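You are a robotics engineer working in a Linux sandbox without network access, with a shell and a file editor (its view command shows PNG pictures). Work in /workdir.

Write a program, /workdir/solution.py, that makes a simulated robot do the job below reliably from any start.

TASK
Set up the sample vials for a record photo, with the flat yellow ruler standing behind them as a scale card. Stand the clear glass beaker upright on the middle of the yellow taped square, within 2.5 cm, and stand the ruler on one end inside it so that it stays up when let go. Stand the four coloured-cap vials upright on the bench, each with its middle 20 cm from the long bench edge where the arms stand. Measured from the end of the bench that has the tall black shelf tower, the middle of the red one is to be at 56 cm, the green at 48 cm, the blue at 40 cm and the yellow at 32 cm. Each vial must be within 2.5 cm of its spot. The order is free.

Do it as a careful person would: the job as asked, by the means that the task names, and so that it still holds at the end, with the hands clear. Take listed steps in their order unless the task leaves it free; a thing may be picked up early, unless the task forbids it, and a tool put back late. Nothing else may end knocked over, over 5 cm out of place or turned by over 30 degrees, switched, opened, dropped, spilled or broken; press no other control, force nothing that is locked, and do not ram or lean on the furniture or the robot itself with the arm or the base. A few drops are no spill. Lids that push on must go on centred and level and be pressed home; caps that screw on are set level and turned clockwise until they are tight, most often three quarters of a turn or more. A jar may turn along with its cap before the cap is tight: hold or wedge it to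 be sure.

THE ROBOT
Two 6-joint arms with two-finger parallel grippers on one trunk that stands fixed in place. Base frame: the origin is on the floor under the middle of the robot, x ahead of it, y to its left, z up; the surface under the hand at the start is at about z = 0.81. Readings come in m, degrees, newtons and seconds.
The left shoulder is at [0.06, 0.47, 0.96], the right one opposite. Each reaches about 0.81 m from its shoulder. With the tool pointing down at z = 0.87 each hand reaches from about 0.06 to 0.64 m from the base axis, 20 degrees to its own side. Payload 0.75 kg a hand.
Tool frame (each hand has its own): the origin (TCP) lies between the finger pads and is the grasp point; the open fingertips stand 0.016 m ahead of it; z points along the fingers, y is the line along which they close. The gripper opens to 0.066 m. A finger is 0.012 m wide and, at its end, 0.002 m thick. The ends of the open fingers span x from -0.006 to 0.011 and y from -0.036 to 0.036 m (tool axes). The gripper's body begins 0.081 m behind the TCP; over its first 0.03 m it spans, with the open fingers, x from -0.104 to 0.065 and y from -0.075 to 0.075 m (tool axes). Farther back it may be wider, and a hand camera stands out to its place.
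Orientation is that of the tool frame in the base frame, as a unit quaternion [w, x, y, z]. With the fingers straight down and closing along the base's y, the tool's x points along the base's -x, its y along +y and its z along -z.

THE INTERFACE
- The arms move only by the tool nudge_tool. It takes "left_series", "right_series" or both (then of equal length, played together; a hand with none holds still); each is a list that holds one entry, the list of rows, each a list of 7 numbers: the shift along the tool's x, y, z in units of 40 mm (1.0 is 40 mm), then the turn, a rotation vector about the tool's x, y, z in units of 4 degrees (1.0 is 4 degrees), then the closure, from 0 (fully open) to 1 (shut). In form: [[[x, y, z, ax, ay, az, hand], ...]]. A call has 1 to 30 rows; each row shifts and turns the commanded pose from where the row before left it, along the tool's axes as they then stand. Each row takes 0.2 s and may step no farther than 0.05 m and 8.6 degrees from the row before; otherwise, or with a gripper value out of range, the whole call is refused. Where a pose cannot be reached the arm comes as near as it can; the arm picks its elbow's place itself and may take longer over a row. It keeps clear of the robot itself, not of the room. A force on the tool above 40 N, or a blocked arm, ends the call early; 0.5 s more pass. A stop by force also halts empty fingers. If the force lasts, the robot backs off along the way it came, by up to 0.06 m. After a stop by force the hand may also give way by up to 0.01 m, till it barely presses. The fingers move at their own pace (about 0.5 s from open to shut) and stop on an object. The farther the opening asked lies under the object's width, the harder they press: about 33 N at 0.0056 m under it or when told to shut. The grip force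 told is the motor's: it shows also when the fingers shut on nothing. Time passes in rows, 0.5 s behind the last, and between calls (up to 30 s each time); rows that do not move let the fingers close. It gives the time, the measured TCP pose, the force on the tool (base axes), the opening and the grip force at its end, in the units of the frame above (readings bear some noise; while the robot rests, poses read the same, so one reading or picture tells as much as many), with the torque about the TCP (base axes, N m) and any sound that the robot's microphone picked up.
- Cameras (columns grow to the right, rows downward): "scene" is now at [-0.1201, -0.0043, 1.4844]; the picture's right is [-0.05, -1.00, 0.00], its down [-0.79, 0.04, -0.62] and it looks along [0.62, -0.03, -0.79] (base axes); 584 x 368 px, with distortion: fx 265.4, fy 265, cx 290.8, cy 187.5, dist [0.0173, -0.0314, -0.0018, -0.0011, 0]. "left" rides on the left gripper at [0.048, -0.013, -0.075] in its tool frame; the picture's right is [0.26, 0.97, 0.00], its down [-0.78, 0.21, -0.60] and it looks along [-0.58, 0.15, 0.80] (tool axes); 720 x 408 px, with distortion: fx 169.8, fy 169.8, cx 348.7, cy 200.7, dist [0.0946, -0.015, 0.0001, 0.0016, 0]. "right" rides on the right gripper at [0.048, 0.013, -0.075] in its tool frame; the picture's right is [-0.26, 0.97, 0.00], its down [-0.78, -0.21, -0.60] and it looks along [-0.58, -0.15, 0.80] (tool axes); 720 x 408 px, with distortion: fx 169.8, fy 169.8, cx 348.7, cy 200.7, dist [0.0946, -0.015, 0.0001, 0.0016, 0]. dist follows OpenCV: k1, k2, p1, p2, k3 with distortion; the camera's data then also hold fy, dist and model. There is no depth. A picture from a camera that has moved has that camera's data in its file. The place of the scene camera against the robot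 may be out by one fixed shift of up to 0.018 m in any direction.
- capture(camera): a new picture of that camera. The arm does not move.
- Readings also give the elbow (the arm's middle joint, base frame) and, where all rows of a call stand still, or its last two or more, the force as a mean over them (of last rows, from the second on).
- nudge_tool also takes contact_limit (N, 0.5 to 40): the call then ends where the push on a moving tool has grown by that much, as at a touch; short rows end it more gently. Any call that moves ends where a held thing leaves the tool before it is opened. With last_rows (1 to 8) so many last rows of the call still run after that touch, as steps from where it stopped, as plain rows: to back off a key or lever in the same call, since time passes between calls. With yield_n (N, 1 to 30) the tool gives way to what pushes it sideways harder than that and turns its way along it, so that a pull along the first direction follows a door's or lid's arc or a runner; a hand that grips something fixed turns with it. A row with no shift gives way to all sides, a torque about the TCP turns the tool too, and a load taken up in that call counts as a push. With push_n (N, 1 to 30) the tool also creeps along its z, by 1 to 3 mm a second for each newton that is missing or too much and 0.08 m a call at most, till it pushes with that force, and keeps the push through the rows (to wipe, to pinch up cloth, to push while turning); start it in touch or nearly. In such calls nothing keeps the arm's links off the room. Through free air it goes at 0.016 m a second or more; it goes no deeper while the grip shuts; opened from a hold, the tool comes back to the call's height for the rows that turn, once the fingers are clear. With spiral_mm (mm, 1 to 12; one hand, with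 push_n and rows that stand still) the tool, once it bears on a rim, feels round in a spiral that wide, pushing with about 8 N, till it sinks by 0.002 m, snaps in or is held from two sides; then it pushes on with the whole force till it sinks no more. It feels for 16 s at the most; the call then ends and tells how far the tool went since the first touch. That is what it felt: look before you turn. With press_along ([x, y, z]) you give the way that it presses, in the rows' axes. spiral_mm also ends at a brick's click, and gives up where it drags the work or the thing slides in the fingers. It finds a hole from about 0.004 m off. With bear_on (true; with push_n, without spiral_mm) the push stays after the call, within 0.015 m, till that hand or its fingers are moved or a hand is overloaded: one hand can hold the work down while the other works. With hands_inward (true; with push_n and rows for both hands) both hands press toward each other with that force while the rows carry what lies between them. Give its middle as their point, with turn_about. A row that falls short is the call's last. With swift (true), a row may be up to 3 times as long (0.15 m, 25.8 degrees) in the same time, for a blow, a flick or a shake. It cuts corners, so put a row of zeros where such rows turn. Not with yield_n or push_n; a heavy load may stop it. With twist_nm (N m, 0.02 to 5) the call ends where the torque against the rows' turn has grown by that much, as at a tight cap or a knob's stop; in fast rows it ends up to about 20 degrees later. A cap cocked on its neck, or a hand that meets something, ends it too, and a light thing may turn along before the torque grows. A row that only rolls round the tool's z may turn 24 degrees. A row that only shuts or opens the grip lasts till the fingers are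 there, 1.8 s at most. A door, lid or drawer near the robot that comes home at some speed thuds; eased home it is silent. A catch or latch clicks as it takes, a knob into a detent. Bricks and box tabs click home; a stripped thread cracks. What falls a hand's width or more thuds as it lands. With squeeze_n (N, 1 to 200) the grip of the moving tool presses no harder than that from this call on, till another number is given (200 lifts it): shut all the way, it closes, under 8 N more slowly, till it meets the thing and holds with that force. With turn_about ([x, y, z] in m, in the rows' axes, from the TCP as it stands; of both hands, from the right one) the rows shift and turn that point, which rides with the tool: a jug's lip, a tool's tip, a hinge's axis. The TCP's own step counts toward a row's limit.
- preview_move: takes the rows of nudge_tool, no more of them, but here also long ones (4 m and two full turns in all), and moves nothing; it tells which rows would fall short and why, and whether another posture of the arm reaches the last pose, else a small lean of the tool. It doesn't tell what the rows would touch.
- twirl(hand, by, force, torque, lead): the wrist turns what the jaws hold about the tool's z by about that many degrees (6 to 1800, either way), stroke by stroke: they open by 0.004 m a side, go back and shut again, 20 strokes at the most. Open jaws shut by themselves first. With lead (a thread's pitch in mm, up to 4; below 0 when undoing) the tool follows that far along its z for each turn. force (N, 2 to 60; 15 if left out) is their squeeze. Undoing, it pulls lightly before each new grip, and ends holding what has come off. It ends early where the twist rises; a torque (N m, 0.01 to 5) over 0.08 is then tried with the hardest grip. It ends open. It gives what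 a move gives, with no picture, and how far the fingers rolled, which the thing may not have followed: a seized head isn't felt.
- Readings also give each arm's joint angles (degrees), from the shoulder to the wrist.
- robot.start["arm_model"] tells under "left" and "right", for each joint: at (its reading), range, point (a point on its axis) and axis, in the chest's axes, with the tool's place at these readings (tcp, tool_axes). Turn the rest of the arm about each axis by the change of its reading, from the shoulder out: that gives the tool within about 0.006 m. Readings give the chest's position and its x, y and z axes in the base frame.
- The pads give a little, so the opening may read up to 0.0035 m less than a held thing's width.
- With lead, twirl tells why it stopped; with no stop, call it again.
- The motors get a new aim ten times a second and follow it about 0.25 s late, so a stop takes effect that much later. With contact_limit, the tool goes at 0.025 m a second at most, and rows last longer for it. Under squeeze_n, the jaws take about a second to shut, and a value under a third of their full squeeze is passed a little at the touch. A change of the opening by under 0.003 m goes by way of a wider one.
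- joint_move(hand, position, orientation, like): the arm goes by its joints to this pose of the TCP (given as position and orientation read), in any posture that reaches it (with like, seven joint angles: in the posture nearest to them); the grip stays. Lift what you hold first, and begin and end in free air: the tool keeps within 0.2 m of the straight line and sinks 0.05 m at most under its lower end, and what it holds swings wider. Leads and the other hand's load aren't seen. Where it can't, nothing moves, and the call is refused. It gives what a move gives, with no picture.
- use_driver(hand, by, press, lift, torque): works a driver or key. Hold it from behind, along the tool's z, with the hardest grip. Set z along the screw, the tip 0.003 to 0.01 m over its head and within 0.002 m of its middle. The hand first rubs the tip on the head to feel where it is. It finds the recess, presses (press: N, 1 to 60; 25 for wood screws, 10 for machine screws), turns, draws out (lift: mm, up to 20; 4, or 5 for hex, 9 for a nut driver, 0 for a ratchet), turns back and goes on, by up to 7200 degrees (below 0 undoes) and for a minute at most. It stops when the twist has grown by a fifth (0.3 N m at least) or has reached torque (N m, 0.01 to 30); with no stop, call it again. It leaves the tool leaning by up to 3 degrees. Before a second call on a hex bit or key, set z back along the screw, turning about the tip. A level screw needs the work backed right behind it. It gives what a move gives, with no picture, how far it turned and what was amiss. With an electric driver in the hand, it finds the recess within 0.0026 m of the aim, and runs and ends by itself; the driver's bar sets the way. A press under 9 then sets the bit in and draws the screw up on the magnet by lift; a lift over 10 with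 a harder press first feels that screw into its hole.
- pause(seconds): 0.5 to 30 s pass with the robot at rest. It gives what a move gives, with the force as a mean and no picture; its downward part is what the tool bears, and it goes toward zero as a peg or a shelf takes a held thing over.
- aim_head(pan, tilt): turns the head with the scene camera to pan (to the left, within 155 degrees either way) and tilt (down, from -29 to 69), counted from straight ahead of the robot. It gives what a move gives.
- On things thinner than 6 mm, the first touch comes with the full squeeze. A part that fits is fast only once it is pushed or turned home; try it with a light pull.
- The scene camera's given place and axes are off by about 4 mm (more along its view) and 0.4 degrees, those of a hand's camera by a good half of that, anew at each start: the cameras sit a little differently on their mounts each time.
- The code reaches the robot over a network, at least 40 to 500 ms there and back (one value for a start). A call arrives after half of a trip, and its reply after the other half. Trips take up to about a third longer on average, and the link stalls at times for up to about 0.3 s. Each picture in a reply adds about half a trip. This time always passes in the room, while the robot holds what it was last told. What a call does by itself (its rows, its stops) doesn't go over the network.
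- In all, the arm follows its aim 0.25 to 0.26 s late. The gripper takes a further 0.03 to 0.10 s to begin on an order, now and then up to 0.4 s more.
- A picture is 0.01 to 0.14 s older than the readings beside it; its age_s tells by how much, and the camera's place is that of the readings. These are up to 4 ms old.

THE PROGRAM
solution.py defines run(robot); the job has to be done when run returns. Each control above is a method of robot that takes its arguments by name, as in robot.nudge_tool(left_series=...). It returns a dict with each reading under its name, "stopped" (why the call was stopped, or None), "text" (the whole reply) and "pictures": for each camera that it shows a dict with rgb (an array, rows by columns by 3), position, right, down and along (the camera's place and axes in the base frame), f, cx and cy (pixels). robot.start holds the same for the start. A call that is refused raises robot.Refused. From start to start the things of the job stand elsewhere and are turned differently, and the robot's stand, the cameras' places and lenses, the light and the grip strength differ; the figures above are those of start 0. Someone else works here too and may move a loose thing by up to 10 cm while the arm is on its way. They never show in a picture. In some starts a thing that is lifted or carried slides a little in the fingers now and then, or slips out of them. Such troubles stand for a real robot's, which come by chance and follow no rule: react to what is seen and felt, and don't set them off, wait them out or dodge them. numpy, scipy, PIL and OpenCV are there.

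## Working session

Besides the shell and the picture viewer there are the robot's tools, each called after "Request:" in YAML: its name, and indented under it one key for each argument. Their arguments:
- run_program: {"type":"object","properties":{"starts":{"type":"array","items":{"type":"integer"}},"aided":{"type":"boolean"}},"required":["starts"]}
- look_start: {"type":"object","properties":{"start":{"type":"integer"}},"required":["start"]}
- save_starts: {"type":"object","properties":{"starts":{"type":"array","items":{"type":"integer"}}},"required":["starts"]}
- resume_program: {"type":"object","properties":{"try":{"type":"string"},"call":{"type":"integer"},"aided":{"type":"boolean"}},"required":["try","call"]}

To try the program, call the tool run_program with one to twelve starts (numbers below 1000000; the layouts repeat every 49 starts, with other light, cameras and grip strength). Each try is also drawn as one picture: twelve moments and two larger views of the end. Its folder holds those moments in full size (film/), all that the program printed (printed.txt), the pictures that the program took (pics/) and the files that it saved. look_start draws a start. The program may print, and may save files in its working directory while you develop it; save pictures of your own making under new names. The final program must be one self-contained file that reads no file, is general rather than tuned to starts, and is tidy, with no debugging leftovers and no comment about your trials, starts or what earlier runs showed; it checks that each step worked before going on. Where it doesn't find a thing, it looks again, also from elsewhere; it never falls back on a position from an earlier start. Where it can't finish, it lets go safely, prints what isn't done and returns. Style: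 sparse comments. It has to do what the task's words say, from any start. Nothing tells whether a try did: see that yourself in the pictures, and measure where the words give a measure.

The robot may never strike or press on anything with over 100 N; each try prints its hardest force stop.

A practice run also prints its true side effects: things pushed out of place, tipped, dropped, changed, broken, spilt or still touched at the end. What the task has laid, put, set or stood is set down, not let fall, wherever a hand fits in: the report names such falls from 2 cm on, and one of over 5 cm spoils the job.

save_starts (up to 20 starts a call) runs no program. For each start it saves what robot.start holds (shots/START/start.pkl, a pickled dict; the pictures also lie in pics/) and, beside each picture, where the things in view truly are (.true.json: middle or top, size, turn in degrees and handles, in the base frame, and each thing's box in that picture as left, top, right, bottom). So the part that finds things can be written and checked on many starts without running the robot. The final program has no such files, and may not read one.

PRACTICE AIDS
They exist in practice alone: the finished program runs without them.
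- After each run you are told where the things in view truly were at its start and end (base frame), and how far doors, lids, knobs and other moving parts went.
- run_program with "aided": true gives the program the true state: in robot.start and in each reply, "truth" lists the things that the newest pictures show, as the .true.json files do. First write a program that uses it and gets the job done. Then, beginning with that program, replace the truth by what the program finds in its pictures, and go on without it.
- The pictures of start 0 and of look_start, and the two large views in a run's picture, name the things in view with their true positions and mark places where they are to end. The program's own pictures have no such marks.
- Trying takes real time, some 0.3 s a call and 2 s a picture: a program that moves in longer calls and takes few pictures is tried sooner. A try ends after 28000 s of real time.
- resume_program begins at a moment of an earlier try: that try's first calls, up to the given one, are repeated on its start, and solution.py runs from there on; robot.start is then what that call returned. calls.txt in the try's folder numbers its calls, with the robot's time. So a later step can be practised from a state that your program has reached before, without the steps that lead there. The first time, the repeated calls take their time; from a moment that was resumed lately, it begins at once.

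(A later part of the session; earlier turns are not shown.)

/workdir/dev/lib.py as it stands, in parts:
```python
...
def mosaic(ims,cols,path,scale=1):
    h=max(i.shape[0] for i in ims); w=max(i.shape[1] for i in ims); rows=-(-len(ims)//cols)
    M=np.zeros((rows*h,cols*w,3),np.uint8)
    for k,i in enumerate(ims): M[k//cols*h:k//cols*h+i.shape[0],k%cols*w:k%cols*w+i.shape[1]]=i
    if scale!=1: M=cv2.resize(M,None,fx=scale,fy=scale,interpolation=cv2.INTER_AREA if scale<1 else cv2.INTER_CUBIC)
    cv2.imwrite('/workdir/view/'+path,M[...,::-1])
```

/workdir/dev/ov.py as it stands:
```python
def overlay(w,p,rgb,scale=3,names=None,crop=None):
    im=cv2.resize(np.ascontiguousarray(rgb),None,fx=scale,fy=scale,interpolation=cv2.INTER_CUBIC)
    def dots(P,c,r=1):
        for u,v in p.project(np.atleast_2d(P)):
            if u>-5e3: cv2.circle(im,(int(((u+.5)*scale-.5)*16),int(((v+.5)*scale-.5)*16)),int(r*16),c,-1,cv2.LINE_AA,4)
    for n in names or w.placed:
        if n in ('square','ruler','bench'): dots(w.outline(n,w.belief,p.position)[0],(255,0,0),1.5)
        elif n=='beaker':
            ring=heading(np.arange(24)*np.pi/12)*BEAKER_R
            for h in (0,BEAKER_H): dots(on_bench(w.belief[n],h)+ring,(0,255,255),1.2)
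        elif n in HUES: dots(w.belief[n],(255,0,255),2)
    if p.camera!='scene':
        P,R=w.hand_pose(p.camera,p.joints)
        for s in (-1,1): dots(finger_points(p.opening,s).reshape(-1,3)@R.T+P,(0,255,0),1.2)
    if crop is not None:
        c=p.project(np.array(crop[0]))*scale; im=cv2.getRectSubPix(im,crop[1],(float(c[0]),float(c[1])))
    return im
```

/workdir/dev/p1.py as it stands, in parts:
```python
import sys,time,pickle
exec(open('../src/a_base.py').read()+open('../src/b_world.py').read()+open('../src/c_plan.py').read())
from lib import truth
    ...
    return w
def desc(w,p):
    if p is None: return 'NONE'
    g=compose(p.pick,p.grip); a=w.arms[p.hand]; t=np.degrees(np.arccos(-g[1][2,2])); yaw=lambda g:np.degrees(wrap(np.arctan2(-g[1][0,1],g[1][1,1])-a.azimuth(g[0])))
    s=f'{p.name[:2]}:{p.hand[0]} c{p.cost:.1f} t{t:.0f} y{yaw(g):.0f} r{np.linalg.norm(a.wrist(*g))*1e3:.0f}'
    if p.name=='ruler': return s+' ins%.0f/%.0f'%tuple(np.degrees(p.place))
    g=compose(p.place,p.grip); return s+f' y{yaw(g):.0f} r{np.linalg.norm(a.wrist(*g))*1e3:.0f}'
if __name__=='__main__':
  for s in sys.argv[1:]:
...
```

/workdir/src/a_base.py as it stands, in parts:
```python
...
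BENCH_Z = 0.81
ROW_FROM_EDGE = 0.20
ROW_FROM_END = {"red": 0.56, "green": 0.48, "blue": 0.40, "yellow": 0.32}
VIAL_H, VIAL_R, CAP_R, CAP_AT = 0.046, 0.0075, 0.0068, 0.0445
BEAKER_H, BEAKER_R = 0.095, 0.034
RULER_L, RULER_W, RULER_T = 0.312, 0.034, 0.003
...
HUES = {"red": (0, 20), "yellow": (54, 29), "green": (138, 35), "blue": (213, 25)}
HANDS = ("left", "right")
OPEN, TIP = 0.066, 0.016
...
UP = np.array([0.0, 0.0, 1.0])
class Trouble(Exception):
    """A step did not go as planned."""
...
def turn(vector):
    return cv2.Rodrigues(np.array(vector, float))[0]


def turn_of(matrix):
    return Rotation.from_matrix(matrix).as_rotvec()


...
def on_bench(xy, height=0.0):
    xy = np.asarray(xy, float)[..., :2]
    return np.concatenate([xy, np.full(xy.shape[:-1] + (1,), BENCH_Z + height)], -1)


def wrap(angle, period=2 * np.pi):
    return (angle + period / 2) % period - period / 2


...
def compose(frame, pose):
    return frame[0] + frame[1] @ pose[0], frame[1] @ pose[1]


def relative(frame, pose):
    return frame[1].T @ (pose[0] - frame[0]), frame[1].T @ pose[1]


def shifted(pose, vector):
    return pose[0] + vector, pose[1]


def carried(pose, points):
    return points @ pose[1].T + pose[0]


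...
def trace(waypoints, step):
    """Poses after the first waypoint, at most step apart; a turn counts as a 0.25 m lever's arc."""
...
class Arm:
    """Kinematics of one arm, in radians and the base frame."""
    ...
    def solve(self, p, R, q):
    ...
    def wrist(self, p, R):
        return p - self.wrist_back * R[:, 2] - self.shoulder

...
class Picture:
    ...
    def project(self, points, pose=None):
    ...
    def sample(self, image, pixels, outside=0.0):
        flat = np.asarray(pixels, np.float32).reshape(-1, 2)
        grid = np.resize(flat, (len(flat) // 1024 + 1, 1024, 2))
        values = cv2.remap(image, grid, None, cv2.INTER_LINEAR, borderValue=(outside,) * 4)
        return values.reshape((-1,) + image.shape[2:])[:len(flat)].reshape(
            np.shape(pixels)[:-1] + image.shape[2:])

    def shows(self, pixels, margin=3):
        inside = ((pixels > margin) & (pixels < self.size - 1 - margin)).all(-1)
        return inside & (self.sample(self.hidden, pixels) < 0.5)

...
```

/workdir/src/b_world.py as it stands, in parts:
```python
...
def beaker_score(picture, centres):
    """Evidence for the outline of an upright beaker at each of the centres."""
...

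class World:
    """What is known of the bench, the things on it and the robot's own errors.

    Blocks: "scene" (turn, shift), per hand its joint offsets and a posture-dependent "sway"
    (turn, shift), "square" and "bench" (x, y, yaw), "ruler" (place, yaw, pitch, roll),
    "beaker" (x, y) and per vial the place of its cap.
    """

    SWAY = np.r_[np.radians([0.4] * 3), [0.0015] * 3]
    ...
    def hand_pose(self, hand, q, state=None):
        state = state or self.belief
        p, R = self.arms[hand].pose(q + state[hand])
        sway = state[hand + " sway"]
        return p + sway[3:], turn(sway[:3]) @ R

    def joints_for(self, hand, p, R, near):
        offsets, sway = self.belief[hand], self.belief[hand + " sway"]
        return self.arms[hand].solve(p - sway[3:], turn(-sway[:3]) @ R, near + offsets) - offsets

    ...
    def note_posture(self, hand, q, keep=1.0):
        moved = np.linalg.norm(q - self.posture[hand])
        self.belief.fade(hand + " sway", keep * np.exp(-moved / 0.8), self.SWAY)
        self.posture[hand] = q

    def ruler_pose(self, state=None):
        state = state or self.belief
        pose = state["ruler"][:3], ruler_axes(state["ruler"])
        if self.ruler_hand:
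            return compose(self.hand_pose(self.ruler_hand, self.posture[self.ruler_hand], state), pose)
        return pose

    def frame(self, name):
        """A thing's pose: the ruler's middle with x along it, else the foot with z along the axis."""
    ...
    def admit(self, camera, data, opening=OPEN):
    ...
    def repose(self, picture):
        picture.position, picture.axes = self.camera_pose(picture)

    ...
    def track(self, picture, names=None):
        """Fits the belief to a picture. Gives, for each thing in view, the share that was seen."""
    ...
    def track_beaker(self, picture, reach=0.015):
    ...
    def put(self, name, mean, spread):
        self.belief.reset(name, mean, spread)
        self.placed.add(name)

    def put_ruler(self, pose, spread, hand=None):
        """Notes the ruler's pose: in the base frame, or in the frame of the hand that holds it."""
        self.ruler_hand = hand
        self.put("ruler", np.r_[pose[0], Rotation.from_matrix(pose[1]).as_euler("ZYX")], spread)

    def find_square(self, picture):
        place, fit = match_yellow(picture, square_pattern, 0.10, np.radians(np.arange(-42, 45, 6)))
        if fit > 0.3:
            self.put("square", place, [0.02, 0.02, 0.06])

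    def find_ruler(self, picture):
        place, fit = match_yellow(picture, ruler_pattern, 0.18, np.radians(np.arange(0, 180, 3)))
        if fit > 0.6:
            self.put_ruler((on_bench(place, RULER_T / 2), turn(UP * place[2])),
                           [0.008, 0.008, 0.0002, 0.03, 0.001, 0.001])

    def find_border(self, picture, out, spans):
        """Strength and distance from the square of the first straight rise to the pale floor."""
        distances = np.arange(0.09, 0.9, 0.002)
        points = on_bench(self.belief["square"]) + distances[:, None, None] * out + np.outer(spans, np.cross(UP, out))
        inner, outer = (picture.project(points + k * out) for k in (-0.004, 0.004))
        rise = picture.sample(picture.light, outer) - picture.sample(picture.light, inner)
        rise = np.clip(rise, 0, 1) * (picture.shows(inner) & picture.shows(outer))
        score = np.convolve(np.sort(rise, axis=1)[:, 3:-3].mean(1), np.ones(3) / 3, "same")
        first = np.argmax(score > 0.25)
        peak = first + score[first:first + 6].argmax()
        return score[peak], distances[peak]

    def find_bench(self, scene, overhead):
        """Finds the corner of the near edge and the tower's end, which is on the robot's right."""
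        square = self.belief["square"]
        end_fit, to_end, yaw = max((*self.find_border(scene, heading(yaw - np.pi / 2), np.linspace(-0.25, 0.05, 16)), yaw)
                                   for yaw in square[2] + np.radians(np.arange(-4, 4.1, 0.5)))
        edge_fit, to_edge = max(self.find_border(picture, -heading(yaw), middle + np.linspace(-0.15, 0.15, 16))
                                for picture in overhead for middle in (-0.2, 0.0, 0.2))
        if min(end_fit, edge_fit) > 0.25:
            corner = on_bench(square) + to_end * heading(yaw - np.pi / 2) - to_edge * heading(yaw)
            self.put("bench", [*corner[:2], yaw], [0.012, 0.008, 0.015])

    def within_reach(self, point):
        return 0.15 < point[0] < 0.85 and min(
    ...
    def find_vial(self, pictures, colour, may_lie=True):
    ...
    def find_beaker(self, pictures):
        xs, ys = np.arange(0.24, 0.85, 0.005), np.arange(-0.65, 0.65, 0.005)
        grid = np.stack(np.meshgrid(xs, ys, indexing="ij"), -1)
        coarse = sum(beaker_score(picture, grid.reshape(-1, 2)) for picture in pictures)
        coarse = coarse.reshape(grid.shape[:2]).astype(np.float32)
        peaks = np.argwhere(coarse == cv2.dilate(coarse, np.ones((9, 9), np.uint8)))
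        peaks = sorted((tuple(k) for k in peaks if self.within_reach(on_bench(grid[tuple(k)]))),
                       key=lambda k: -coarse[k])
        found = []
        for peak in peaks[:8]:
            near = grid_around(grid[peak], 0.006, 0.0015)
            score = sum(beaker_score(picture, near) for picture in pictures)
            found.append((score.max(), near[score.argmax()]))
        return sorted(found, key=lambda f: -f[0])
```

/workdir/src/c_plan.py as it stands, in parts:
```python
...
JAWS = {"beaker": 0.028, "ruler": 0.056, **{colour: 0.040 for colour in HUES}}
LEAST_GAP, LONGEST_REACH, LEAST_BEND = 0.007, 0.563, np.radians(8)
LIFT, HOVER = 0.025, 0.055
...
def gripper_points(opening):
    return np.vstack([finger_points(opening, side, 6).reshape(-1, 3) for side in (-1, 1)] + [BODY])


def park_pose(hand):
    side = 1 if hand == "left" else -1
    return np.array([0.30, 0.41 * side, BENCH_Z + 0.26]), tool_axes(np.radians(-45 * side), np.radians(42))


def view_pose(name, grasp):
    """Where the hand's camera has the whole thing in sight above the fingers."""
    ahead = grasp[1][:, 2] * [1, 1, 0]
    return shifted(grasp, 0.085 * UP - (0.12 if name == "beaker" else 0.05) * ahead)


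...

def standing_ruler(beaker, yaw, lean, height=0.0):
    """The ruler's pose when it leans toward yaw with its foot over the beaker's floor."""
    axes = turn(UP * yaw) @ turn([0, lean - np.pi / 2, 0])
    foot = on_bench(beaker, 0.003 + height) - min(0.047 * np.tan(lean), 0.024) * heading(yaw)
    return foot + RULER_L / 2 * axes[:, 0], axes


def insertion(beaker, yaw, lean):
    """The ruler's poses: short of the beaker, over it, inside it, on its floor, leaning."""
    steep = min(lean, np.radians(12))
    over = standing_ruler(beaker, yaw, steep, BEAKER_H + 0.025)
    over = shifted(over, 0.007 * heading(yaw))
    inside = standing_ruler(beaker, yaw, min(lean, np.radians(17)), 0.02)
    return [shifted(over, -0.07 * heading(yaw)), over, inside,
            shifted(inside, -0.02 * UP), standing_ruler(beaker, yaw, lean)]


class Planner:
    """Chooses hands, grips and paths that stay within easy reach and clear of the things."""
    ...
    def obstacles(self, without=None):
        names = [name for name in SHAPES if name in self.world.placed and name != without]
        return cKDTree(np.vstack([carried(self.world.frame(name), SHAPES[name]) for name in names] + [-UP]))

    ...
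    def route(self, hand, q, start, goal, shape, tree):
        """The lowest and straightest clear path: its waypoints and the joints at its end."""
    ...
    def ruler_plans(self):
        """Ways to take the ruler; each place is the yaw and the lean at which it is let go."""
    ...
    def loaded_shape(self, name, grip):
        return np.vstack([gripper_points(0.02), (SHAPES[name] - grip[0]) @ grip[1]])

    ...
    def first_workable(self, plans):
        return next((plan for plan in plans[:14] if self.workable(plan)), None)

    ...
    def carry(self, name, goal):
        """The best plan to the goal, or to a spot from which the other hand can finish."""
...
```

```bash
cd /workdir; cat > src/d_hand.py <<'EOF'


class Hand:
    """Moves one arm along true poses, making up for the sag and friction of its joints."""

    LAG = np.radians([[-0.15, 0.0, -0.3, -0.3, -0.2, -0.3], [0.15, 0.0, 0.9, 0.3, 0.7, 0.3]])
    SHOULDER_LAG_PER_M = np.radians(6.0)

    def __init__(self, robot, world, name):
        self.robot, self.world, self.name, self.arm = robot, world, name, world.arms[name]
        self.closure, self.learnt = 0.0, np.zeros((2, 6))
        self.read(robot.start)
        self.command = self.reading

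    def read(self, reply):
        w, *xyz = reply[self.name + "_orientation"]
        self.reading = np.array(reply[self.name + "_position"]), Rotation.from_quat([*xyz, w]).as_matrix()
        self.joints = reply[self.name + "_joint angles"]
        self.q = self.arm.solve(*self.reading, np.radians(self.joints)[Arm.JOINTS])
        self.opening = reply[self.name + "_gripper_width"]
        self.world.note_posture(self.name, self.q)

    @property
    def pose(self):
        return self.world.hand_pose(self.name, self.q)

    def aim(self, q, way):
        """The pose to command so that joints moving in the given ways (0: at rest) come to q."""
        rising, falling = self.LAG + self.learnt
        falling[1] += self.SHOULDER_LAG_PER_M * np.linalg.norm(self.arm.wrist(*self.arm.pose(q))[:2])
        return self.arm.pose(q - (rising + falling) / 2 + way * (falling - rising) / 2)

    def send(self, aims, closures=None):
        rows = []
        for aim, closure in zip(aims, closures or itertools.repeat(self.closure)):
            for pose in trace([self.command, aim], 0.036):
                shift, axes = relative(self.command, pose)
                rows.append([*(shift / 0.04).tolist(), *(np.degrees(turn_of(axes)) / 4).tolist(), float(closure)])
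                self.command, self.closure = pose, closure
        for first in range(0, len(rows), 30):
            reply = self.robot.nudge_tool(**{self.name + "_series": [rows[first:first + 30]]})
            self.read(reply)
            if reply["stopped"]:
                self.command = self.reading
                raise Trouble(f"the {self.name} arm was stopped: {reply['stopped']}")

    def follow(self, waypoints, step=0.022, learn=0.3):
        """Goes through the waypoints, then rests with the joints' friction unloaded."""
        q, anchor, way, aims = self.q, self.q, np.zeros(6), []
        for pose in trace([self.pose] + waypoints, step):
            q = self.world.joints_for(self.name, *pose, q)
            moved = np.abs(q - anchor) > 0.0012
            way, anchor = np.where(moved, np.sign(q - anchor), way), np.where(moved, q, anchor)
            aims += [self.aim(q, way)] if aims else [self.aim(self.q, way), self.aim(q, way)]
        self.send(aims + aims[-1:] * 3 + [self.aim(q, 0)])
        miss = np.clip(self.q - q, -0.02, 0.02)
        self.learnt = np.clip(self.learnt + learn * np.array([way > 0, way < 0]) * miss, -0.03, 0.03)

    def settle(self, pose, tolerance=0.002):
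        for _ in range(4):
            shift, axes = relative(self.pose, pose)
            if np.linalg.norm(shift) < tolerance and np.linalg.norm(turn_of(axes)) < 0.025:
                return
            self.follow([pose], 0.008, 0.7)

    def touch_down(self, pose, margin=0.015):
        """Lowers the tool past the pose until something bears it."""
        for depth in np.arange(0.006, margin + 0.006, 0.004):
            target = shifted(pose, -depth * UP)
            self.follow([target], 0.005, 0.0)
            if self.pose[0][2] > target[0][2] + 0.0035:
                return
        raise Trouble(f"the {self.name} hand felt nothing beneath it")

    def set_jaws(self, opening, rows=1):
        """Opens or shuts the fingers while the arm rests where it is."""
        closures = np.linspace(self.closure, 1 - opening / OPEN, rows + 1)[1:].tolist()
        self.send([self.aim(self.q, 0)] * (rows + 2), closures + closures[-1:] * 2)

    def jump(self, pose):
        """Goes by the joints, which also brings the commanded pose back in step."""
        q = self.world.joints_for(self.name, *pose, self.arm.zero)
        self.command = self.aim(q, 0)
        *xyz, w = Rotation.from_matrix(self.command[1]).as_quat().tolist()
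        like = np.insert(np.degrees(q), 2, 0.0).tolist()
        self.read(self.robot.joint_move(hand=self.name, position=self.command[0].tolist(),
                                        orientation=[w, *xyz], like=like))
EOF
cat > src/e_job.py <<'EOF'


class Job:
    def __init__(self, robot):
        self.robot, self.world = robot, World(robot.start)
        self.planner = Planner(self.world)
        self.hands = {name: Hand(robot, self.world, name) for name in HANDS}

    def look(self, camera):
        data = self.robot.capture(camera=camera)["pictures"][camera]
        return self.world.admit(camera, data, OPEN if camera == "scene" else self.hands[camera].opening)

    def survey(self):
        """Finds everything anew, with both hands parked."""
        world = self.world
        scene = self.look("scene")
        if "square" not in world.placed:
            world.find_square(scene)
        if "ruler" not in world.placed:
            world.find_lying_ruler(scene)
        for colour in set(HUES) - world.placed:
            world.find_vial([scene], colour)
        world.track(scene)
        views = [scene]
        for hand in reversed(HANDS):
            views.append(self.look(hand))
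            world.track(views[-1])
        if "bench" not in world.placed:
            world.find_bench(scene, views[1:])
            for view in views:
                world.track(view)
        for view in views:
            world.repose(view)
        for colour in HUES:
            world.find_vial(views, colour)
        world.find_beaker(views)
        if not world.find_standing_ruler(views):
            world.find_lying_ruler(scene)
        for view in views:
            world.track(view, ["ruler"])

    def goal(self, name):
        if name == "beaker":
            return self.world.belief["square"][:2]
        bench = self.world.belief["bench"]
        return bench[:2] + (turn(UP * bench[2]) @ [ROW_FROM_EDGE, ROW_FROM_END[name], 0])[:2]

    def is_done(self, name, tolerance=0.013):
        world = self.world
        if name not in world.placed:
            return False
        if name == "ruler":
            return world.ruler_stands()
        return world.lying.get(name) is None and np.linalg.norm(world.belief[name][:2] - self.goal(name)) < tolerance

    def travel(self, hand, goal, shape, without=None, step=0.022):
        waypoints, _ = self.planner.route(hand.name, hand.q, hand.pose, goal, shape, self.planner.obstacles(without))
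        if waypoints is None:
            raise Trouble(f"the {hand.name} hand has no clear way")
        hand.follow(waypoints[1:], step)

    def park(self, hand):
        goal = park_pose(hand.name)
        if np.linalg.norm(hand.pose[0] - goal[0]) < 0.03:
            return
        self.travel(hand, goal, gripper_points(hand.opening), step=0.03)
        hand.jump(goal)

    def confirm(self, hand, name):
        """Looks through the hand's camera; the thing has to be where it is believed to be."""
        picture = self.look(hand.name)
        self.world.loosen(name)
        seen = self.world.track(picture)
        if not (self.world.track_beaker(picture) if name == "beaker" else seen.get(name, 0) > 0.5):
            raise Trouble(f"the {name} is not where it was")

    def take(self, hand, plan):
        """Closes in on the thing by sight and grips it."""
        name, world = plan.name, self.world
        first = world.frame(name)

        def grasp():
            return compose(compose(world.frame(name), relative(first, plan.pick)), plan.grip)

        hand.set_jaws(OPEN)
        self.travel(hand, view_pose(name, grasp()), gripper_points(OPEN), step=0.03)
        self.confirm(hand, name)
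        hand.set_jaws(JAWS[name])
        hand.follow([shifted(grasp(), HOVER * UP)], 0.015)
        self.confirm(hand, name)
        hand.settle(shifted(grasp(), 0.045 * UP), 0.004)
        if name == "ruler":
            hand.follow([shifted(grasp(), 0.012 * UP)], 0.008)
            self.confirm(hand, name)
            hand.settle(shifted(grasp(), 0.010 * UP))
            hand.touch_down(grasp())
        else:
            hand.follow([grasp()], 0.008)
            self.confirm(hand, name)
            hand.settle(grasp())
        grip = relative(compose(world.frame(name), relative(first, plan.pick)), hand.pose)
        hand.set_jaws(0.0, 6)
        self.check_hold(hand, name)
        return grip

    def check_hold(self, hand, name):
        low, high = HELD_WIDTHS[name]
        if not low <= hand.opening <= high:
            raise Trouble(f"the {hand.name} hand has no proper hold of the {name}")

    def move(self, plan):
        """Takes a vial or the beaker and stands it on the plan's place."""
        hand, name = self.hands[plan.hand], plan.name
        self.take(hand, plan)
        hand.follow([shifted(hand.pose, LIFT * UP)], 0.008)
        self.check_hold(hand, name)
        self.look(hand.name)
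        release = compose(plan.place, plan.grip)
        self.travel(hand, shifted(release, LIFT * UP), self.planner.loaded_shape(name, plan.grip), name, 0.015)
        self.check_hold(hand, name)
        self.world.placed.discard(name)
        self.world.track(self.look(hand.name))
        hand.settle(shifted(release, 0.015 * UP), 0.003)
        hand.touch_down(release)
        hand.set_jaws(JAWS[name], 5)
        self.world.stand(name, plan.place[0])
        hand.follow([shifted(hand.pose, HOVER * UP)], 0.008)

    def stand_ruler(self, plan):
        hand, world = self.hands[plan.hand], self.world
        grip = self.take(hand, plan)
        world.put_ruler(relative(grip, (np.zeros(3), np.eye(3))), [0.006, 0.001, 0.001, 0.01, 0.05, 0.03], hand.name)
        hand.follow([shifted(hand.pose, HOVER * UP)], 0.008)
        self.check_hold(hand, "ruler")
        held = lambda: relative(world.ruler_pose(), hand.pose)
        stages = lambda: [compose(frame, held()) for frame in insertion(world.belief["beaker"], *plan.place)]
        self.travel(hand, stages()[0], self.planner.loaded_shape("ruler", grip), "ruler", 0.018)
        for stage in (0, 1):
            for camera in (hand.name, "scene"):
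                if world.track(self.look(camera)).get("ruler", 0) < 0.3:
                    raise Trouble("the ruler is not in the hand as it was")
            hand.follow(stages()[1:2], 0.012)
        hand.settle(stages()[1], 0.003)
        hand.follow(stages()[2:3], 0.008)
        hand.touch_down(stages()[3])
        hand.follow([shifted(stages()[4], (hand.pose[0][2] - stages()[3][0][2]) * UP)], 0.006, 0.0)
        world.put_ruler(world.ruler_pose(), [0.01] * 3 + [0.1] * 3)
        hand.set_jaws(JAWS["ruler"], 4)
        hand.follow([shifted(hand.pose, -0.06 * hand.pose[1][:, 2])], 0.01)

    def next_plan(self):
        for name in ("beaker", "ruler", "blue", "yellow", "green", "red"):
            if name not in self.world.placed or self.is_done(name):
                continue
            if name != "ruler":
                plan = self.planner.carry(name, self.goal(name))
            else:
                plan = self.is_done("beaker") and self.planner.first_workable(self.planner.ruler_plans())
            if plan:
                return plan
        return None

    def run(self):
        self.robot.aim_head(pan=-3, tilt=50)
        for hand in self.hands.values():
            hand.jump(park_pose(hand.name))
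        for _ in range(10):
            self.survey()
            plan = self.next_plan()
            if plan is None:
                break
            hand = self.hands[plan.hand]
            try:
                (self.stand_ruler if plan.name == "ruler" else self.move)(plan)
            except Trouble as trouble:
                print(trouble)
                return
            self.park(hand)
            hand.set_jaws(OPEN)


def run(robot):
    Job(robot).run()
EOF
python3 - <<'EOF'
b=open('src/b_world.py').read()
b=b.replace("def find_ruler(self, picture):","def find_lying_ruler(self, picture):")
b=b.replace('''                           [0.008, 0.008, 0.0002, 0.03, 0.001, 0.001])
''','''                           [0.008, 0.008, 0.0002, 0.03, 0.001, 0.001])
        else:
            self.placed.discard("ruler")

    def find_standing_ruler(self, pictures):
        if "beaker" not in self.placed:
            return False
        line = np.outer(np.linspace(-0.05, 0.145, 14), [1, 0, 0])
        poses = [standing_ruler(self.belief["beaker"], yaw, lean)
                 for yaw in np.radians(np.arange(0, 360, 4)) for lean in np.radians(np.arange(20, 39, 3))]
        points = np.array([carried(pose, line) for pose in poses])
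        score = 0.0
        for picture in pictures:
            pixels = picture.project(points)
            yellow = np.clip(picture.sample(picture.vivid["yellow"], pixels) / 0.12, 0, 1)
            score += np.where(picture.shows(pixels), yellow, 0.5).mean(1) / len(pictures)
        if score.max() > 0.62:
            self.put_ruler(poses[score.argmax()], [0.008, 0.008, 0.004, 0.1, 0.05, 0.1])
        return score.max() > 0.62

    def ruler_stands(self):
        middle, axes = self.ruler_pose()
        foot = middle - RULER_L / 2 * axes[:, 0]
        return ("beaker" in self.placed and axes[2, 0] > 0.7 and foot[2] < BENCH_Z + 0.025
                and np.linalg.norm(foot[:2] - self.belief["beaker"]) < BEAKER_R + 0.008)
''')
b=b.replace('''        return sorted(found, key=lambda f: -f[0])''','''        score, centre = max(found, key=lambda f: f[0])
        self.stand("beaker", centre)''')
b=b.replace('''    def put_ruler(self''','''    def stand(self, name, xy):
        self.lying[name] = None
        if name == "beaker":
            self.put(name, xy[:2], [0.004, 0.004])
        else:
            self.put(name, on_bench(xy, CAP_AT), [0.005, 0.005, 0.001])

    def loosen(self, name):
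        """Allows for a thing having been nudged since it was last seen."""
        index = self.belief.index[name][:2]
        self.belief.cov[index, index] += 0.002 ** 2

    def put_ruler(self''')
c=open('src/c_plan.py').read()
i=c.index('def standing_ruler'); j=c.index('def insertion')
b=b.replace('class World:',c[i:j]+'class World:'); c=c[:i]+c[j:]
c=c.replace("LEAST_GAP, LONGEST","HELD_WIDTHS = {\"beaker\": (0.0, 0.010), \"ruler\": (0.029, 0.037), **{colour: (0.009, 0.018) for colour in HUES}}\nLEAST_GAP, LONGEST")
open('src/b_world.py','w').write(b); open('src/c_plan.py','w').write(c)
EOF
cat > dev/wrap.py <<'EOF'


# ---- development logging ----
import pickle, traceback, time as _time
np.set_printoptions(precision=1, suppress=True, linewidth=220)
_LOG=[]; _T=open('trace.txt','w'); _S={'n':0,'truth':None}
def _p(*a): _T.write(' '.join(map(str,a))+'\n'); _T.flush()
class _R:
    def __init__(s,r): s._r=r; s.start=r.start; s.Refused=r.Refused; _LOG.append(('start',{},r.start))
    def __getattr__(s,n):
        f=getattr(s._r,n)
        def g(**k):
            o=f(**k); _LOG.append((n,k,o)); _S['n']+=1
            if 'left_position' in o: _S['last']=o
            if o.get('stopped'): _p('   STOP',o['text'][:400])
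            if n=='capture': _S['rgb']=o['pictures'][k['camera']]['rgb']; _S['truth']=o.get('truth')
            return o
        return g
def _wrap(cls,name,after):
    f=getattr(cls,name)
    def g(s,*a,**k):
        r=f(s,*a,**k); after(s,r,*a,**k); return r
    setattr(cls,name,g)
def _follow(s,r,way,*a,**k):
    p,R=s.pose; o=_S['last']
    _p(f"  #{_S['n']} {s.name[0]} to",(way[-1][0]*1e3).round(),'err',(p-way[-1][0])*1e3,'rot %.1f'%np.degrees(np.linalg.norm(turn_of(R@way[-1][1].T))),'F',np.array(o[s.name+'_contact_force']).round(),'w %.1f'%(s.opening*1e3),a)
    _LOG.append(('follow',dict(hand=s.name,q=s.q,goal=s.world.joints_for(s.name,*way[-1],s.q),learnt=s.learnt.copy(),args=a),{}))
_wrap(Hand,'follow',_follow)
_wrap(Hand,'set_jaws',lambda s,r,o,*a:_p(f"  #{_S['n']} {s.name[0]} jaws {o} -> {s.opening*1e3:.1f}",_S['last'][s.name+'_finger_force'],(s.pose[0]*1e3)))
OVERLAY
def _look(s,r,c): r.rgb=_S['rgb']; r.n=_S['n']; _LOG.append(('look',dict(world=pickle.dumps({k:(v.__dict__ if k=='belief' else v) for k,v in s.world.__dict__.items() if k not in('arms',)}),opening=getattr(r,'opening',0)),{}))
_wrap(Job,'look',_look)
def _save(w,p):
    if hasattr(p,'rgb'): cv2.imwrite(f'ov{p.n:03d}_{p.camera}.jpg',overlay(w,p,p.rgb,2)[...,::-1])
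def _track(s,r,p,*a): _p(f'  #{p.n} see {p.camera}',' '.join(f'{k[:2]}{v:.1f}' for k,v in r.items())); _save(s,p)
_wrap(World,'track',_track)
_wrap(World,'track_beaker',lambda s,r,p,*a:(_p('     beaker',r,s.belief['beaker']*1e3,'score %.2f'%beaker_score(p,s.belief['beaker'][None])[0]),_save(s,p)))
def _survey(s,r,*a):
    w=s.world; _p('SURVEY t=%.0f'%_S['last']['time_s'],' '.join(f"{n[:3]}{(w.belief[n][:3 if n=='ruler' else 2]*1e3).round()}{'L' if w.lying.get(n) is not None else ''}" for n in sorted(w.placed)),'ruler',np.degrees(w.belief['ruler'][3:]) if 'ruler' in w.placed else None,'benchyaw %.1f'%np.degrees(w.belief['bench'][2]) if 'bench' in w.placed else '')
_wrap(Job,'survey',_survey)
DESC
_wrap(Job,'next_plan',lambda s,r,*a:_p('PLAN',desc(s.world,r or None)))
_run=run
def run(robot):
    try: _run(_R(robot))
    except Exception: _p(traceback.format_exc()); print('CRASH',traceback.format_exc()[-300:])
    finally: pickle.dump(_LOG,open('log.pkl','wb'))
EOF
cat > dev/build.py <<'EOF'
import sys,glob
src=''.join(open(f).read() for f in sorted(glob.glob('/workdir/src/*.py')))
if 'final' not in sys.argv:
    p=open('/workdir/dev/p1.py').read(); d=p[p.index('def desc'):p.index('if __name__')]
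    src+=open('/workdir/dev/wrap.py').read().replace('OVERLAY\n',open('/workdir/dev/ov.py').read()).replace('DESC\n',d)
    for x in sys.argv[1:]: src+=open(x).read()
open('/workdir/solution.py','w').write(src); compile(src,'s','exec')
EOF
python3 dev/build.py
```

```text
(no output)
```

Request:
run_program:
  starts: [0]

```text
start 0: the program ran to its end; ended at 208 s after 73 calls; force stops 0; side effects: ruler is still touched; beaker does not stay where it was left; picture: runs/007_start0/film.png
truly, at the start (base frame, m): sample vial middle [0.427, 0.199, 0.833], turned -168.0 degrees; black bench top [0.588, 0.115, 0.81], turned -90.0 degrees; sample vial middle [0.516, 0.15, 0.833], turned -90.0 degrees; lab beaker middle [0.651, -0.142, 0.857], turned 162.0 degrees; yellow taped square top [0.542, -0.06, 0.81], turned -90.0 degrees; ruler middle [0.388, -0.049, 0.811], turned 92.0 degrees; sample vial middle [0.455, -0.294, 0.833], turned 142.0 degrees; sample vial middle [0.501, -0.275, 0.833], turned -61.0 degrees; microplate lid middle [0.608, 0.09, 0.823], turned -90.0 degrees; microplate middle [0.608, 0.09, 0.817], turned -90.0 degrees
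truly, at the end (base frame, m): sample vial middle [0.427, 0.199, 0.833], turned -168.0 degrees; black bench top [0.588, 0.115, 0.81], turned -90.0 degrees; sample vial middle [0.516, 0.15, 0.833], turned -90.0 degrees; lab beaker middle [0.569, -0.06, 0.857], turned 166.0 degrees; yellow taped square top [0.542, -0.06, 0.81], turned -90.0 degrees; ruler middle [0.447, -0.167, 0.832], turned 60.0 degrees; sample vial middle [0.501, -0.275, 0.833], turned -61.0 degrees; microplate lid middle [0.608, 0.09, 0.823], turned -90.0 degrees; microplate middle [0.608, 0.09, 0.817], turned -90.0 degrees; microplate middle [0.615, 0.435, 0.817], turned -89.0 degrees; twenty gram test weight middle [0.616, 0.576, 0.827], turned -90.0 degrees; vial rack middle [0.621, 0.26, 0.824], turned -90.0 degrees; fifty gram test weight middle [0.616, 0.607, 0.831], turned -90.0 degrees; test weight stand middle [0.616, 0.61, 0.818], turned -90.0 degrees
truly, parts that move: front clamp jaw slides from -1 (shut) to 3 (open) mm: -1.1 at the start, -1.1 to -1.1 on the way, -1.1 at the end; rear clamp jaw slides from -1 (shut) to 3 (open) mm: -1.1 at the start, -1.1 to -1.1 on the way, -1.1 at the end
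the right hand felt nothing beneath it
```

```bash
cd /workdir/runs/007_start0; ls; cat trace.txt
```

```text
calls.txt
film
film.png
log.pkl
ov004_scene.jpg
ov005_right.jpg
ov006_left.jpg
ov009_right.jpg
ov012_right.jpg
ov015_right.jpg
ov020_right.jpg
ov029_scene.jpg
ov030_right.jpg
ov031_left.jpg
ov034_right.jpg
ov037_right.jpg
ov040_right.jpg
ov046_right.jpg
ov047_scene.jpg
ov049_right.jpg
ov050_scene.jpg
pics
printed.txt
solution.py
trace.txt
  #4 see scene sq1.0 ru1.0 re1.0 ye1.0 gr1.0 bl1.0
  #5 see right sq0.8 ru0.6 re1.0 ye1.0 bl1.0
  #6 see left sq0.9 ru0.9 re1.0 gr1.0
  #4 see scene sq1.0 ru1.0 be1.0 re1.0 ye1.0 gr1.0 bl1.0
  #5 see right sq0.8 ru0.6 be1.0 re1.0 ye1.0 bl1.0
  #6 see left sq0.9 ru0.9 be0.8 re1.0 gr1.0
  #4 see scene ru1.0
  #5 see right ru0.6
  #6 see left ru0.9
SURVEY t=6 bea[ 655. -140.] ben[ 240. -494.] blu[ 458. -292.] gre[518. 152.] red[429. 200.] rul[391. -48. 812.] squ[546. -59.] yel[ 503. -274.] ruler [92.6 -0.   0. ] benchyaw 0.3
PLAN be:r c3.6 t56 y21 r521 y21 r477
  #7 r jaws 0.066 -> 65.7 0.1 [ 303.4 -408.7 1070.5]
  #8 r to [ 570. -200.  988.] err [ 1.5 -0.7 -3.3] rot 0.4 F [10.  4.  0.] w 65.7 (0.03,)
  #9 see right sq1.0 re1.0 gr1.0
     beaker True [ 653.6 -139.9] score 0.61
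  #10 r jaws 0.028 -> 27.8 0.0 [ 569.8 -201.6  989.7]
  #11 r to [ 628. -121.  958.] err [ 0.9  1.  -1.8] rot 0.2 F [11.  6. -0.] w 27.8 (0.015,)
  #12 see right gr1.0
     beaker True [ 652.6 -140.9] score 0.32
  #13 r to [ 627. -122.  948.] err [-1.  -0.7 -3.2] rot 0.4 F [-9. -4. -3.] w 27.8 (0.008, 0.7)
  #14 r to [ 627. -122.  903.] err [ 0.2 -1.4  1.2] rot 0.5 F [-1. -0. -1.] w 28.1 (0.008,)
  #15 see right sq0.8 gr1.0
     beaker True [ 652.5 -141.2] score 0.39
  #16 r jaws 0.0 -> 9.0 25.0 [ 627.6 -123.2  905.1]
  #17 r to [ 628. -123.  930.] err [ 0.8  0.7 -0.3] rot 0.5 F [11.  5. -0.] w 7.3 (0.008,)
  #19 r to [517. -45. 928.] err [-0.2 -0.4 -0.8] rot 0.4 F [-1. -1. -3.] w 7.3 (0.015,)
  #20 see right sq0.9 be0.2 re1.0 gr1.0
  #21 r to [517. -45. 918.] err [ 0.3 -1.  -2.9] rot 0.5 F [-1.  0. -2.] w 7.3 (0.008, 0.7)
  #22 r to [517. -45. 918.] err [-0.7 -0.9 -1.7] rot 0.3 F [-5. -3. -4.] w 7.3 (0.008, 0.7)
  #23 r to [517. -45. 897.] err [1.2 1.6 9.8] rot 0.9 F [-1. -0.  2.] w 7.3 (0.005, 0.0)
  #24 r jaws 0.028 -> 28.0 0.0 [518.7 -43.8 907.7]
  #25 r to [519. -44. 963.] err [0.7 0.3 1.7] rot 0.3 F [11.  7.  0.] w 28.0 (0.008,)
  #26 r to [ 300. -410. 1070.] err [0.8 0.8 0.6] rot 0.1 F [ 4.  0. -1.] w 28.0 (0.03,)
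  #28 r jaws 0.066 -> 66.2 0.1 [ 300.8 -411.2 1070.3]
  #29 see scene sq1.0 ru1.0 be1.0 re1.0 ye1.0 gr1.0 bl1.0
  #30 see right sq0.9 ru0.6 be1.0 re1.0 ye1.0 bl1.0
  #31 see left sq0.9 ru1.0 be0.8 re1.0 gr1.0
  #29 see scene ru1.0
  #30 see right ru0.6
  #31 see left ru1.0
SURVEY t=54 bea[555. -53.] ben[ 237. -494.] blu[ 456. -293.] gre[518. 151.] red[428. 200.] rul[390. -48. 812.] squ[544. -59.] yel[ 502. -274.] ruler [92.4 -0.   0. ] benchyaw 0.1
PLAN ru:r c2.0 t16 y41 r495 ins16/26
  #32 r jaws 0.066 -> 66.2 0.1 [ 300.7 -410.9 1070.1]
  #33 r to [390. -66. 912.] err [-1.  -0.6  0.8] rot 0.3 F [-6. -7. -4.] w 66.2 (0.03,)
  #34 see right sq1.0 ru0.6 be0.9 re1.0 gr1.0
  #35 r jaws 0.056 -> 56.2 0.1 [389.5 -68.2 913.8]
  #36 r to [389. -52. 882.] err [ 0.6 -0.   0.3] rot 0.3 F [ 5.  5. -1.] w 56.2 (0.015,)
  #37 see right sq1.0 ru0.5 be0.8 re1.0 gr1.0
  #38 r to [389. -52. 872.] err [0.4 0.4 1.9] rot 0.1 F [ 4.  5. -0.] w 56.2 (0.008, 0.7)
  #39 r to [389. -52. 839.] err [ 0.6 -0.5 -1.1] rot 0.1 F [ 6.  6. -2.] w 56.2 (0.008,)
  #40 see right sq0.9 ru1.0 be0.3 re1.0 gr1.0
  #41 r to [389. -52. 821.] err [ 1.5 -0.3  9. ] rot 0.5 F [2. 3. 0.] w 56.4 (0.005, 0.0)
  #42 r jaws 0.0 -> 32.6 32.7 [391.  -52.3 830.1]
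  #43 r to [391. -52. 885.] err [-0.2 -0.3  3.4] rot 0.4 F [-7. -8. -2.] w 32.6 (0.008,)
  #45 r to [ 498.  -71. 1085.] err [-57.9 -40.5 -96.3] rot 50.6 F [-2. -0. -6.] w 32.6 (0.018,)
  #46 see right sq0.5 ru0.4 be0.7 re1.0 gr1.0
  #47 see scene sq1.0 ru0.4 be0.9 re1.0 ye1.0 gr1.0 bl1.0
  #48 r to [ 564.  -49. 1084.] err [ -91.6  -33.6 -130.6] rot 53.1 F [-8. -7.  5.] w 32.6 (0.012,)
  #49 see right sq0.2 ru0.4 be0.3 re1.0 gr1.0
  #50 see scene sq0.9 ru0.4 be0.9 re1.0 ye1.0 gr1.0 bl1.0
  #52 r to [ 564.  -49. 1085.] err [-101.3  -31.8 -138.4] rot 54.9 F [-11.  -6.   4.] w 32.6 (0.012,)
  #54 r to [ 565.  -49. 1085.] err [-102.2  -31.7 -140.1] rot 54.8 F [-10.  -5.   5.] w 32.6 (0.008, 0.7)
  #56 r to [ 565.  -49. 1085.] err [-108.1  -31.5 -141.7] rot 55.9 F [-10.  -7.   3.] w 32.6 (0.008, 0.7)
  #58 r to [ 565.  -49. 1085.] err [-107.2  -34.2 -141.3] rot 56.1 F [-11.  -7.   3.] w 32.6 (0.008, 0.7)
  #60 r to [ 565.  -49. 1085.] err [-107.5  -33.9 -141.2] rot 56.0 F [-11.  -6.   3.] w 32.6 (0.008, 0.7)
  #62 r to [567. -48. 983.] err [-128.8 -100.1 -111.2] rot 56.1 F [-8. -7.  3.] w 32.7 (0.008,)
  #64 r to [567. -48. 957.] err [-131.  -119.8 -102.3] rot 56.5 F [-6. -7.  2.] w 32.7 (0.005, 0.0)
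  #67 r to [567. -48. 953.] err [-134.5 -125.  -102.2] rot 57.4 F [-7. -6.  0.] w 32.7 (0.005, 0.0)
  #70 r to [567. -48. 949.] err [-131.9 -126.6 -100.3] rot 57.4 F [-7. -6.  3.] w 32.7 (0.005, 0.0)
  #73 r to [567. -48. 945.] err [-133.1 -130.6  -98.2] rot 57.2 F [-8. -6.  3.] w 32.7 (0.005, 0.0)
```

View /workdir/runs/007_start0/film.png

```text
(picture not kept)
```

```bash
cd /workdir/dev; cat > rd.py <<'EOF'
import sys,pickle
exec(open('../src/a_base.py').read()+open('../src/b_world.py').read()+open('../src/c_plan.py').read()); exec(open('ov.py').read())
from lib import mosaic
np.set_printoptions(precision=1,suppress=True,linewidth=200)
def load(run):
    import glob
    L=pickle.load(open(glob.glob(f'/workdir/runs/{run}*/log.pkl')[0],'rb')); C=[None]; X={}
    for e in L[1:]:
        if e[0] in('follow','look'): X[len(C)-1]=e[1]
        else: C.append(e)
    return L[0][2],C,X
def restore(st,C,X,n):
    w=World(st); d=pickle.loads(X[n]['world']); w.belief.__dict__.update(d.pop('belief')); w.__dict__.update(d)
    c=C[n][1]['camera']; p=w.admit(c,C[n][2]['pictures'][c],X[n]['opening']); p.rgb=C[n][2]['pictures'][c]['rgb']; return w,p
EOF
python3 - <<'EOF'
exec(open('rd.py').read())
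st,C,X=load('007')
for n in (43,44,45,48,52): print(n,C[n][2]['right_joint angles'],np.degrees(X[n]['goal']) if n in X else '',len(C[n][1]['right_series'][0]))
print(C[44][2]['text'][:900]); print(C[45][2]['text'][:500])
print(np.array(C[44][1]['right_series'][0]).round(1)[:,:6])
EOF
```

```text
43 [47.9, 32.2, 0.0, 78.1, 11.6, 57.6, -50.6] [ 47.9  32.7  77.9  11.8  57.7 -50.9] 12
44 [43.5, 7.6, 0.0, 113.9, 19.0, 0.3, -37.3]  30
45 [43.5, 7.6, 0.0, 113.6, 17.6, 0.6, -35.9] [ 54.8  21.3  98.5  52.4 -50.8 -45.1] 1
48 [42.6, 18.0, 0.0, 104.9, 57.4, 2.2, -77.8] [ 49.7  31.   82.3  52.7 -42.9 -48.5] 30
52 [43.1, 17.8, 0.0, 105.6, 53.0, 3.8, -73.2] [ 49.8  30.9  82.2  53.1 -42.8 -48.9] 1
time_s: 85.9
left_position: [0.3, 0.4105, 1.0703]
left_orientation: [0.331, 0.356, 0.863, -0.134]
left_contact_force: [1.7, 0.1, -0.7]
left_ft_torque: [0.0, -0.02, -0.03]
left_gripper_width: 0.066
left_finger_force: 0.1
left_joint angles: [-13.1, -40.8, 0.0, 132.2, 37.4, 68.0, -65.8]
left_elbow: [-0.0899, 0.436, 1.2273]
right_position: [0.4402, -0.1091, 0.9873]
right_orientation: [0.474, -0.449, 0.749, 0.107]
right_contact_force: [9.4, 5.7, -0.7]
right_ft_torque: [-0.13, 0.36, 0.07]
right_gripper_width: 0.0326
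right_finger_force: 32.9
right_joint angles: [43.5, 7.6, 0.0, 113.9, 19.0, 0.3, -37.3]
right_elbow: [0.134, -0.4036, 1.2486]
right hand out of reach, approached as far as the arm can: row 15 (row 15: the arm can't take that pose from this posture; short by 0.006 m and 2.0 degrees)
right joints allow a turn about the tool's z of: [360.0, -330.0]
chest position: [-0.0001, -0.0001, 0.
time_s: 86.7
left_position: [0.2999, 0.4105, 1.0703]
left_orientation: [0.331, 0.356, 0.863, -0.134]
left_contact_force: [0.9, 0.2, -0.8]
left_ft_torque: [0.01, 0.04, 0.01]
left_gripper_width: 0.066
left_finger_force: 0.1
left_joint angles: [-13.1, -40.8, 0.0, 132.2, 37.4, 68.0, -65.8]
left_elbow: [-0.0899, 0.436, 1.2273]
right_position: [0.4403, -0.1079, 0.9891]
right_orientation: [0.474, -0.45, 0.749, 0.108]
right_contact_force: [-2.1, -0.2, -5.8]
right_ft_torque: [-0.12, -0.01, 0.06]
right_gr
[[-0.1 -0.  -0.3  0.3 -0.3  0.1]
 [ 0.1 -0.1 -0.2  0.6 -0.6  0.4]
 [ 0.1 -0.1 -0.2  0.6 -0.6  0.4]
 [ 0.  -0.1 -0.2  0.6 -0.6  0.4]
 [ 0.  -0.1 -0.2  0.6 -0.6  0.4]
 [ 0.  -0.1 -0.2  0.6 -0.6  0.4]
 [ 0.  -0.1 -0.2  0.6 -0.6  0.4]
 [-0.  -0.1 -0.2  0.6 -0.6  0.4]
 [-0.  -0.1 -0.2  0.6 -0.6  0.4]
 [-0.  -0.2 -0.2  0.6 -0.6  0.4]
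 [-0.  -0.2 -0.2  0.6 -0.6  0.4]
 [-0.1 -0.2 -0.1  0.6 -0.6  0.4]
 [-0.1 -0.2 -0.1  0.6 -0.6  0.3]
 [-0.1 -0.2 -0.1  0.6 -0.6  0.4]
 [ 0.1  0.1  0.3  0.5 -0.1  0.4]
 [-0.2 -0.1  0.   0.6 -0.7  0.5]
 [-0.3 -0.1  0.   0.7 -0.8  0.5]
 [-0.2 -0.1  0.1  0.6 -0.6  0.5]
 [-0.2 -0.1  0.1  0.7 -0.6  0.5]
 [-0.2 -0.1  0.1  0.6 -0.6  0.5]
 [-0.2 -0.   0.1  0.6 -0.6  0.5]
 [-0.2 -0.   0.1  0.6 -0.6  0.5]
 [-0.2 -0.   0.1  0.6 -0.6  0.5]
 [-0.2 -0.   0.1  0.6 -0.6  0.5]
 [-0.2  0.   0.1  0.6 -0.6  0.4]
 [-0.2  0.   0.1  0.6 -0.6  0.4]
 [-0.2  0.   0.1  0.6 -0.6  0.4]
 [ 0.   0.   0.   0.   0.   0. ]
 [ 0.   0.   0.   0.   0.   0. ]
 [ 0.   0.   0.   0.   0.   0. ]]
```

```bash
cd /workdir/dev; cat > mo.py <<'EOF'
import sys,glob,cv2
from lib import mosaic
run=glob.glob(f'/workdir/runs/{sys.argv[1]}*')[0]; cols=int(sys.argv[2]); scale=float(sys.argv[3])
ims=[]
for n in sys.argv[4:]:
    f=glob.glob(f'{run}/ov{int(n):03d}_*.jpg')
    if f: im=cv2.imread(f[0])[...,::-1].copy()
    else:
        exec(open('rd.py').read()); st,C,X=load(sys.argv[1]); im=cv2.resize(list(C[int(n)][2]['pictures'].values())[0]['rgb'],None,fx=2,fy=2,interpolation=cv2.INTER_CUBIC)
    cv2.putText(im,n,(10,40),0,1.3,(0,255,0),2); ims.append(im)
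mosaic(ims,cols,'a.png',scale)
EOF
python3 mo.py 007 2 0.62 9 12 15 18 20 29
```

```text
(no output)
```

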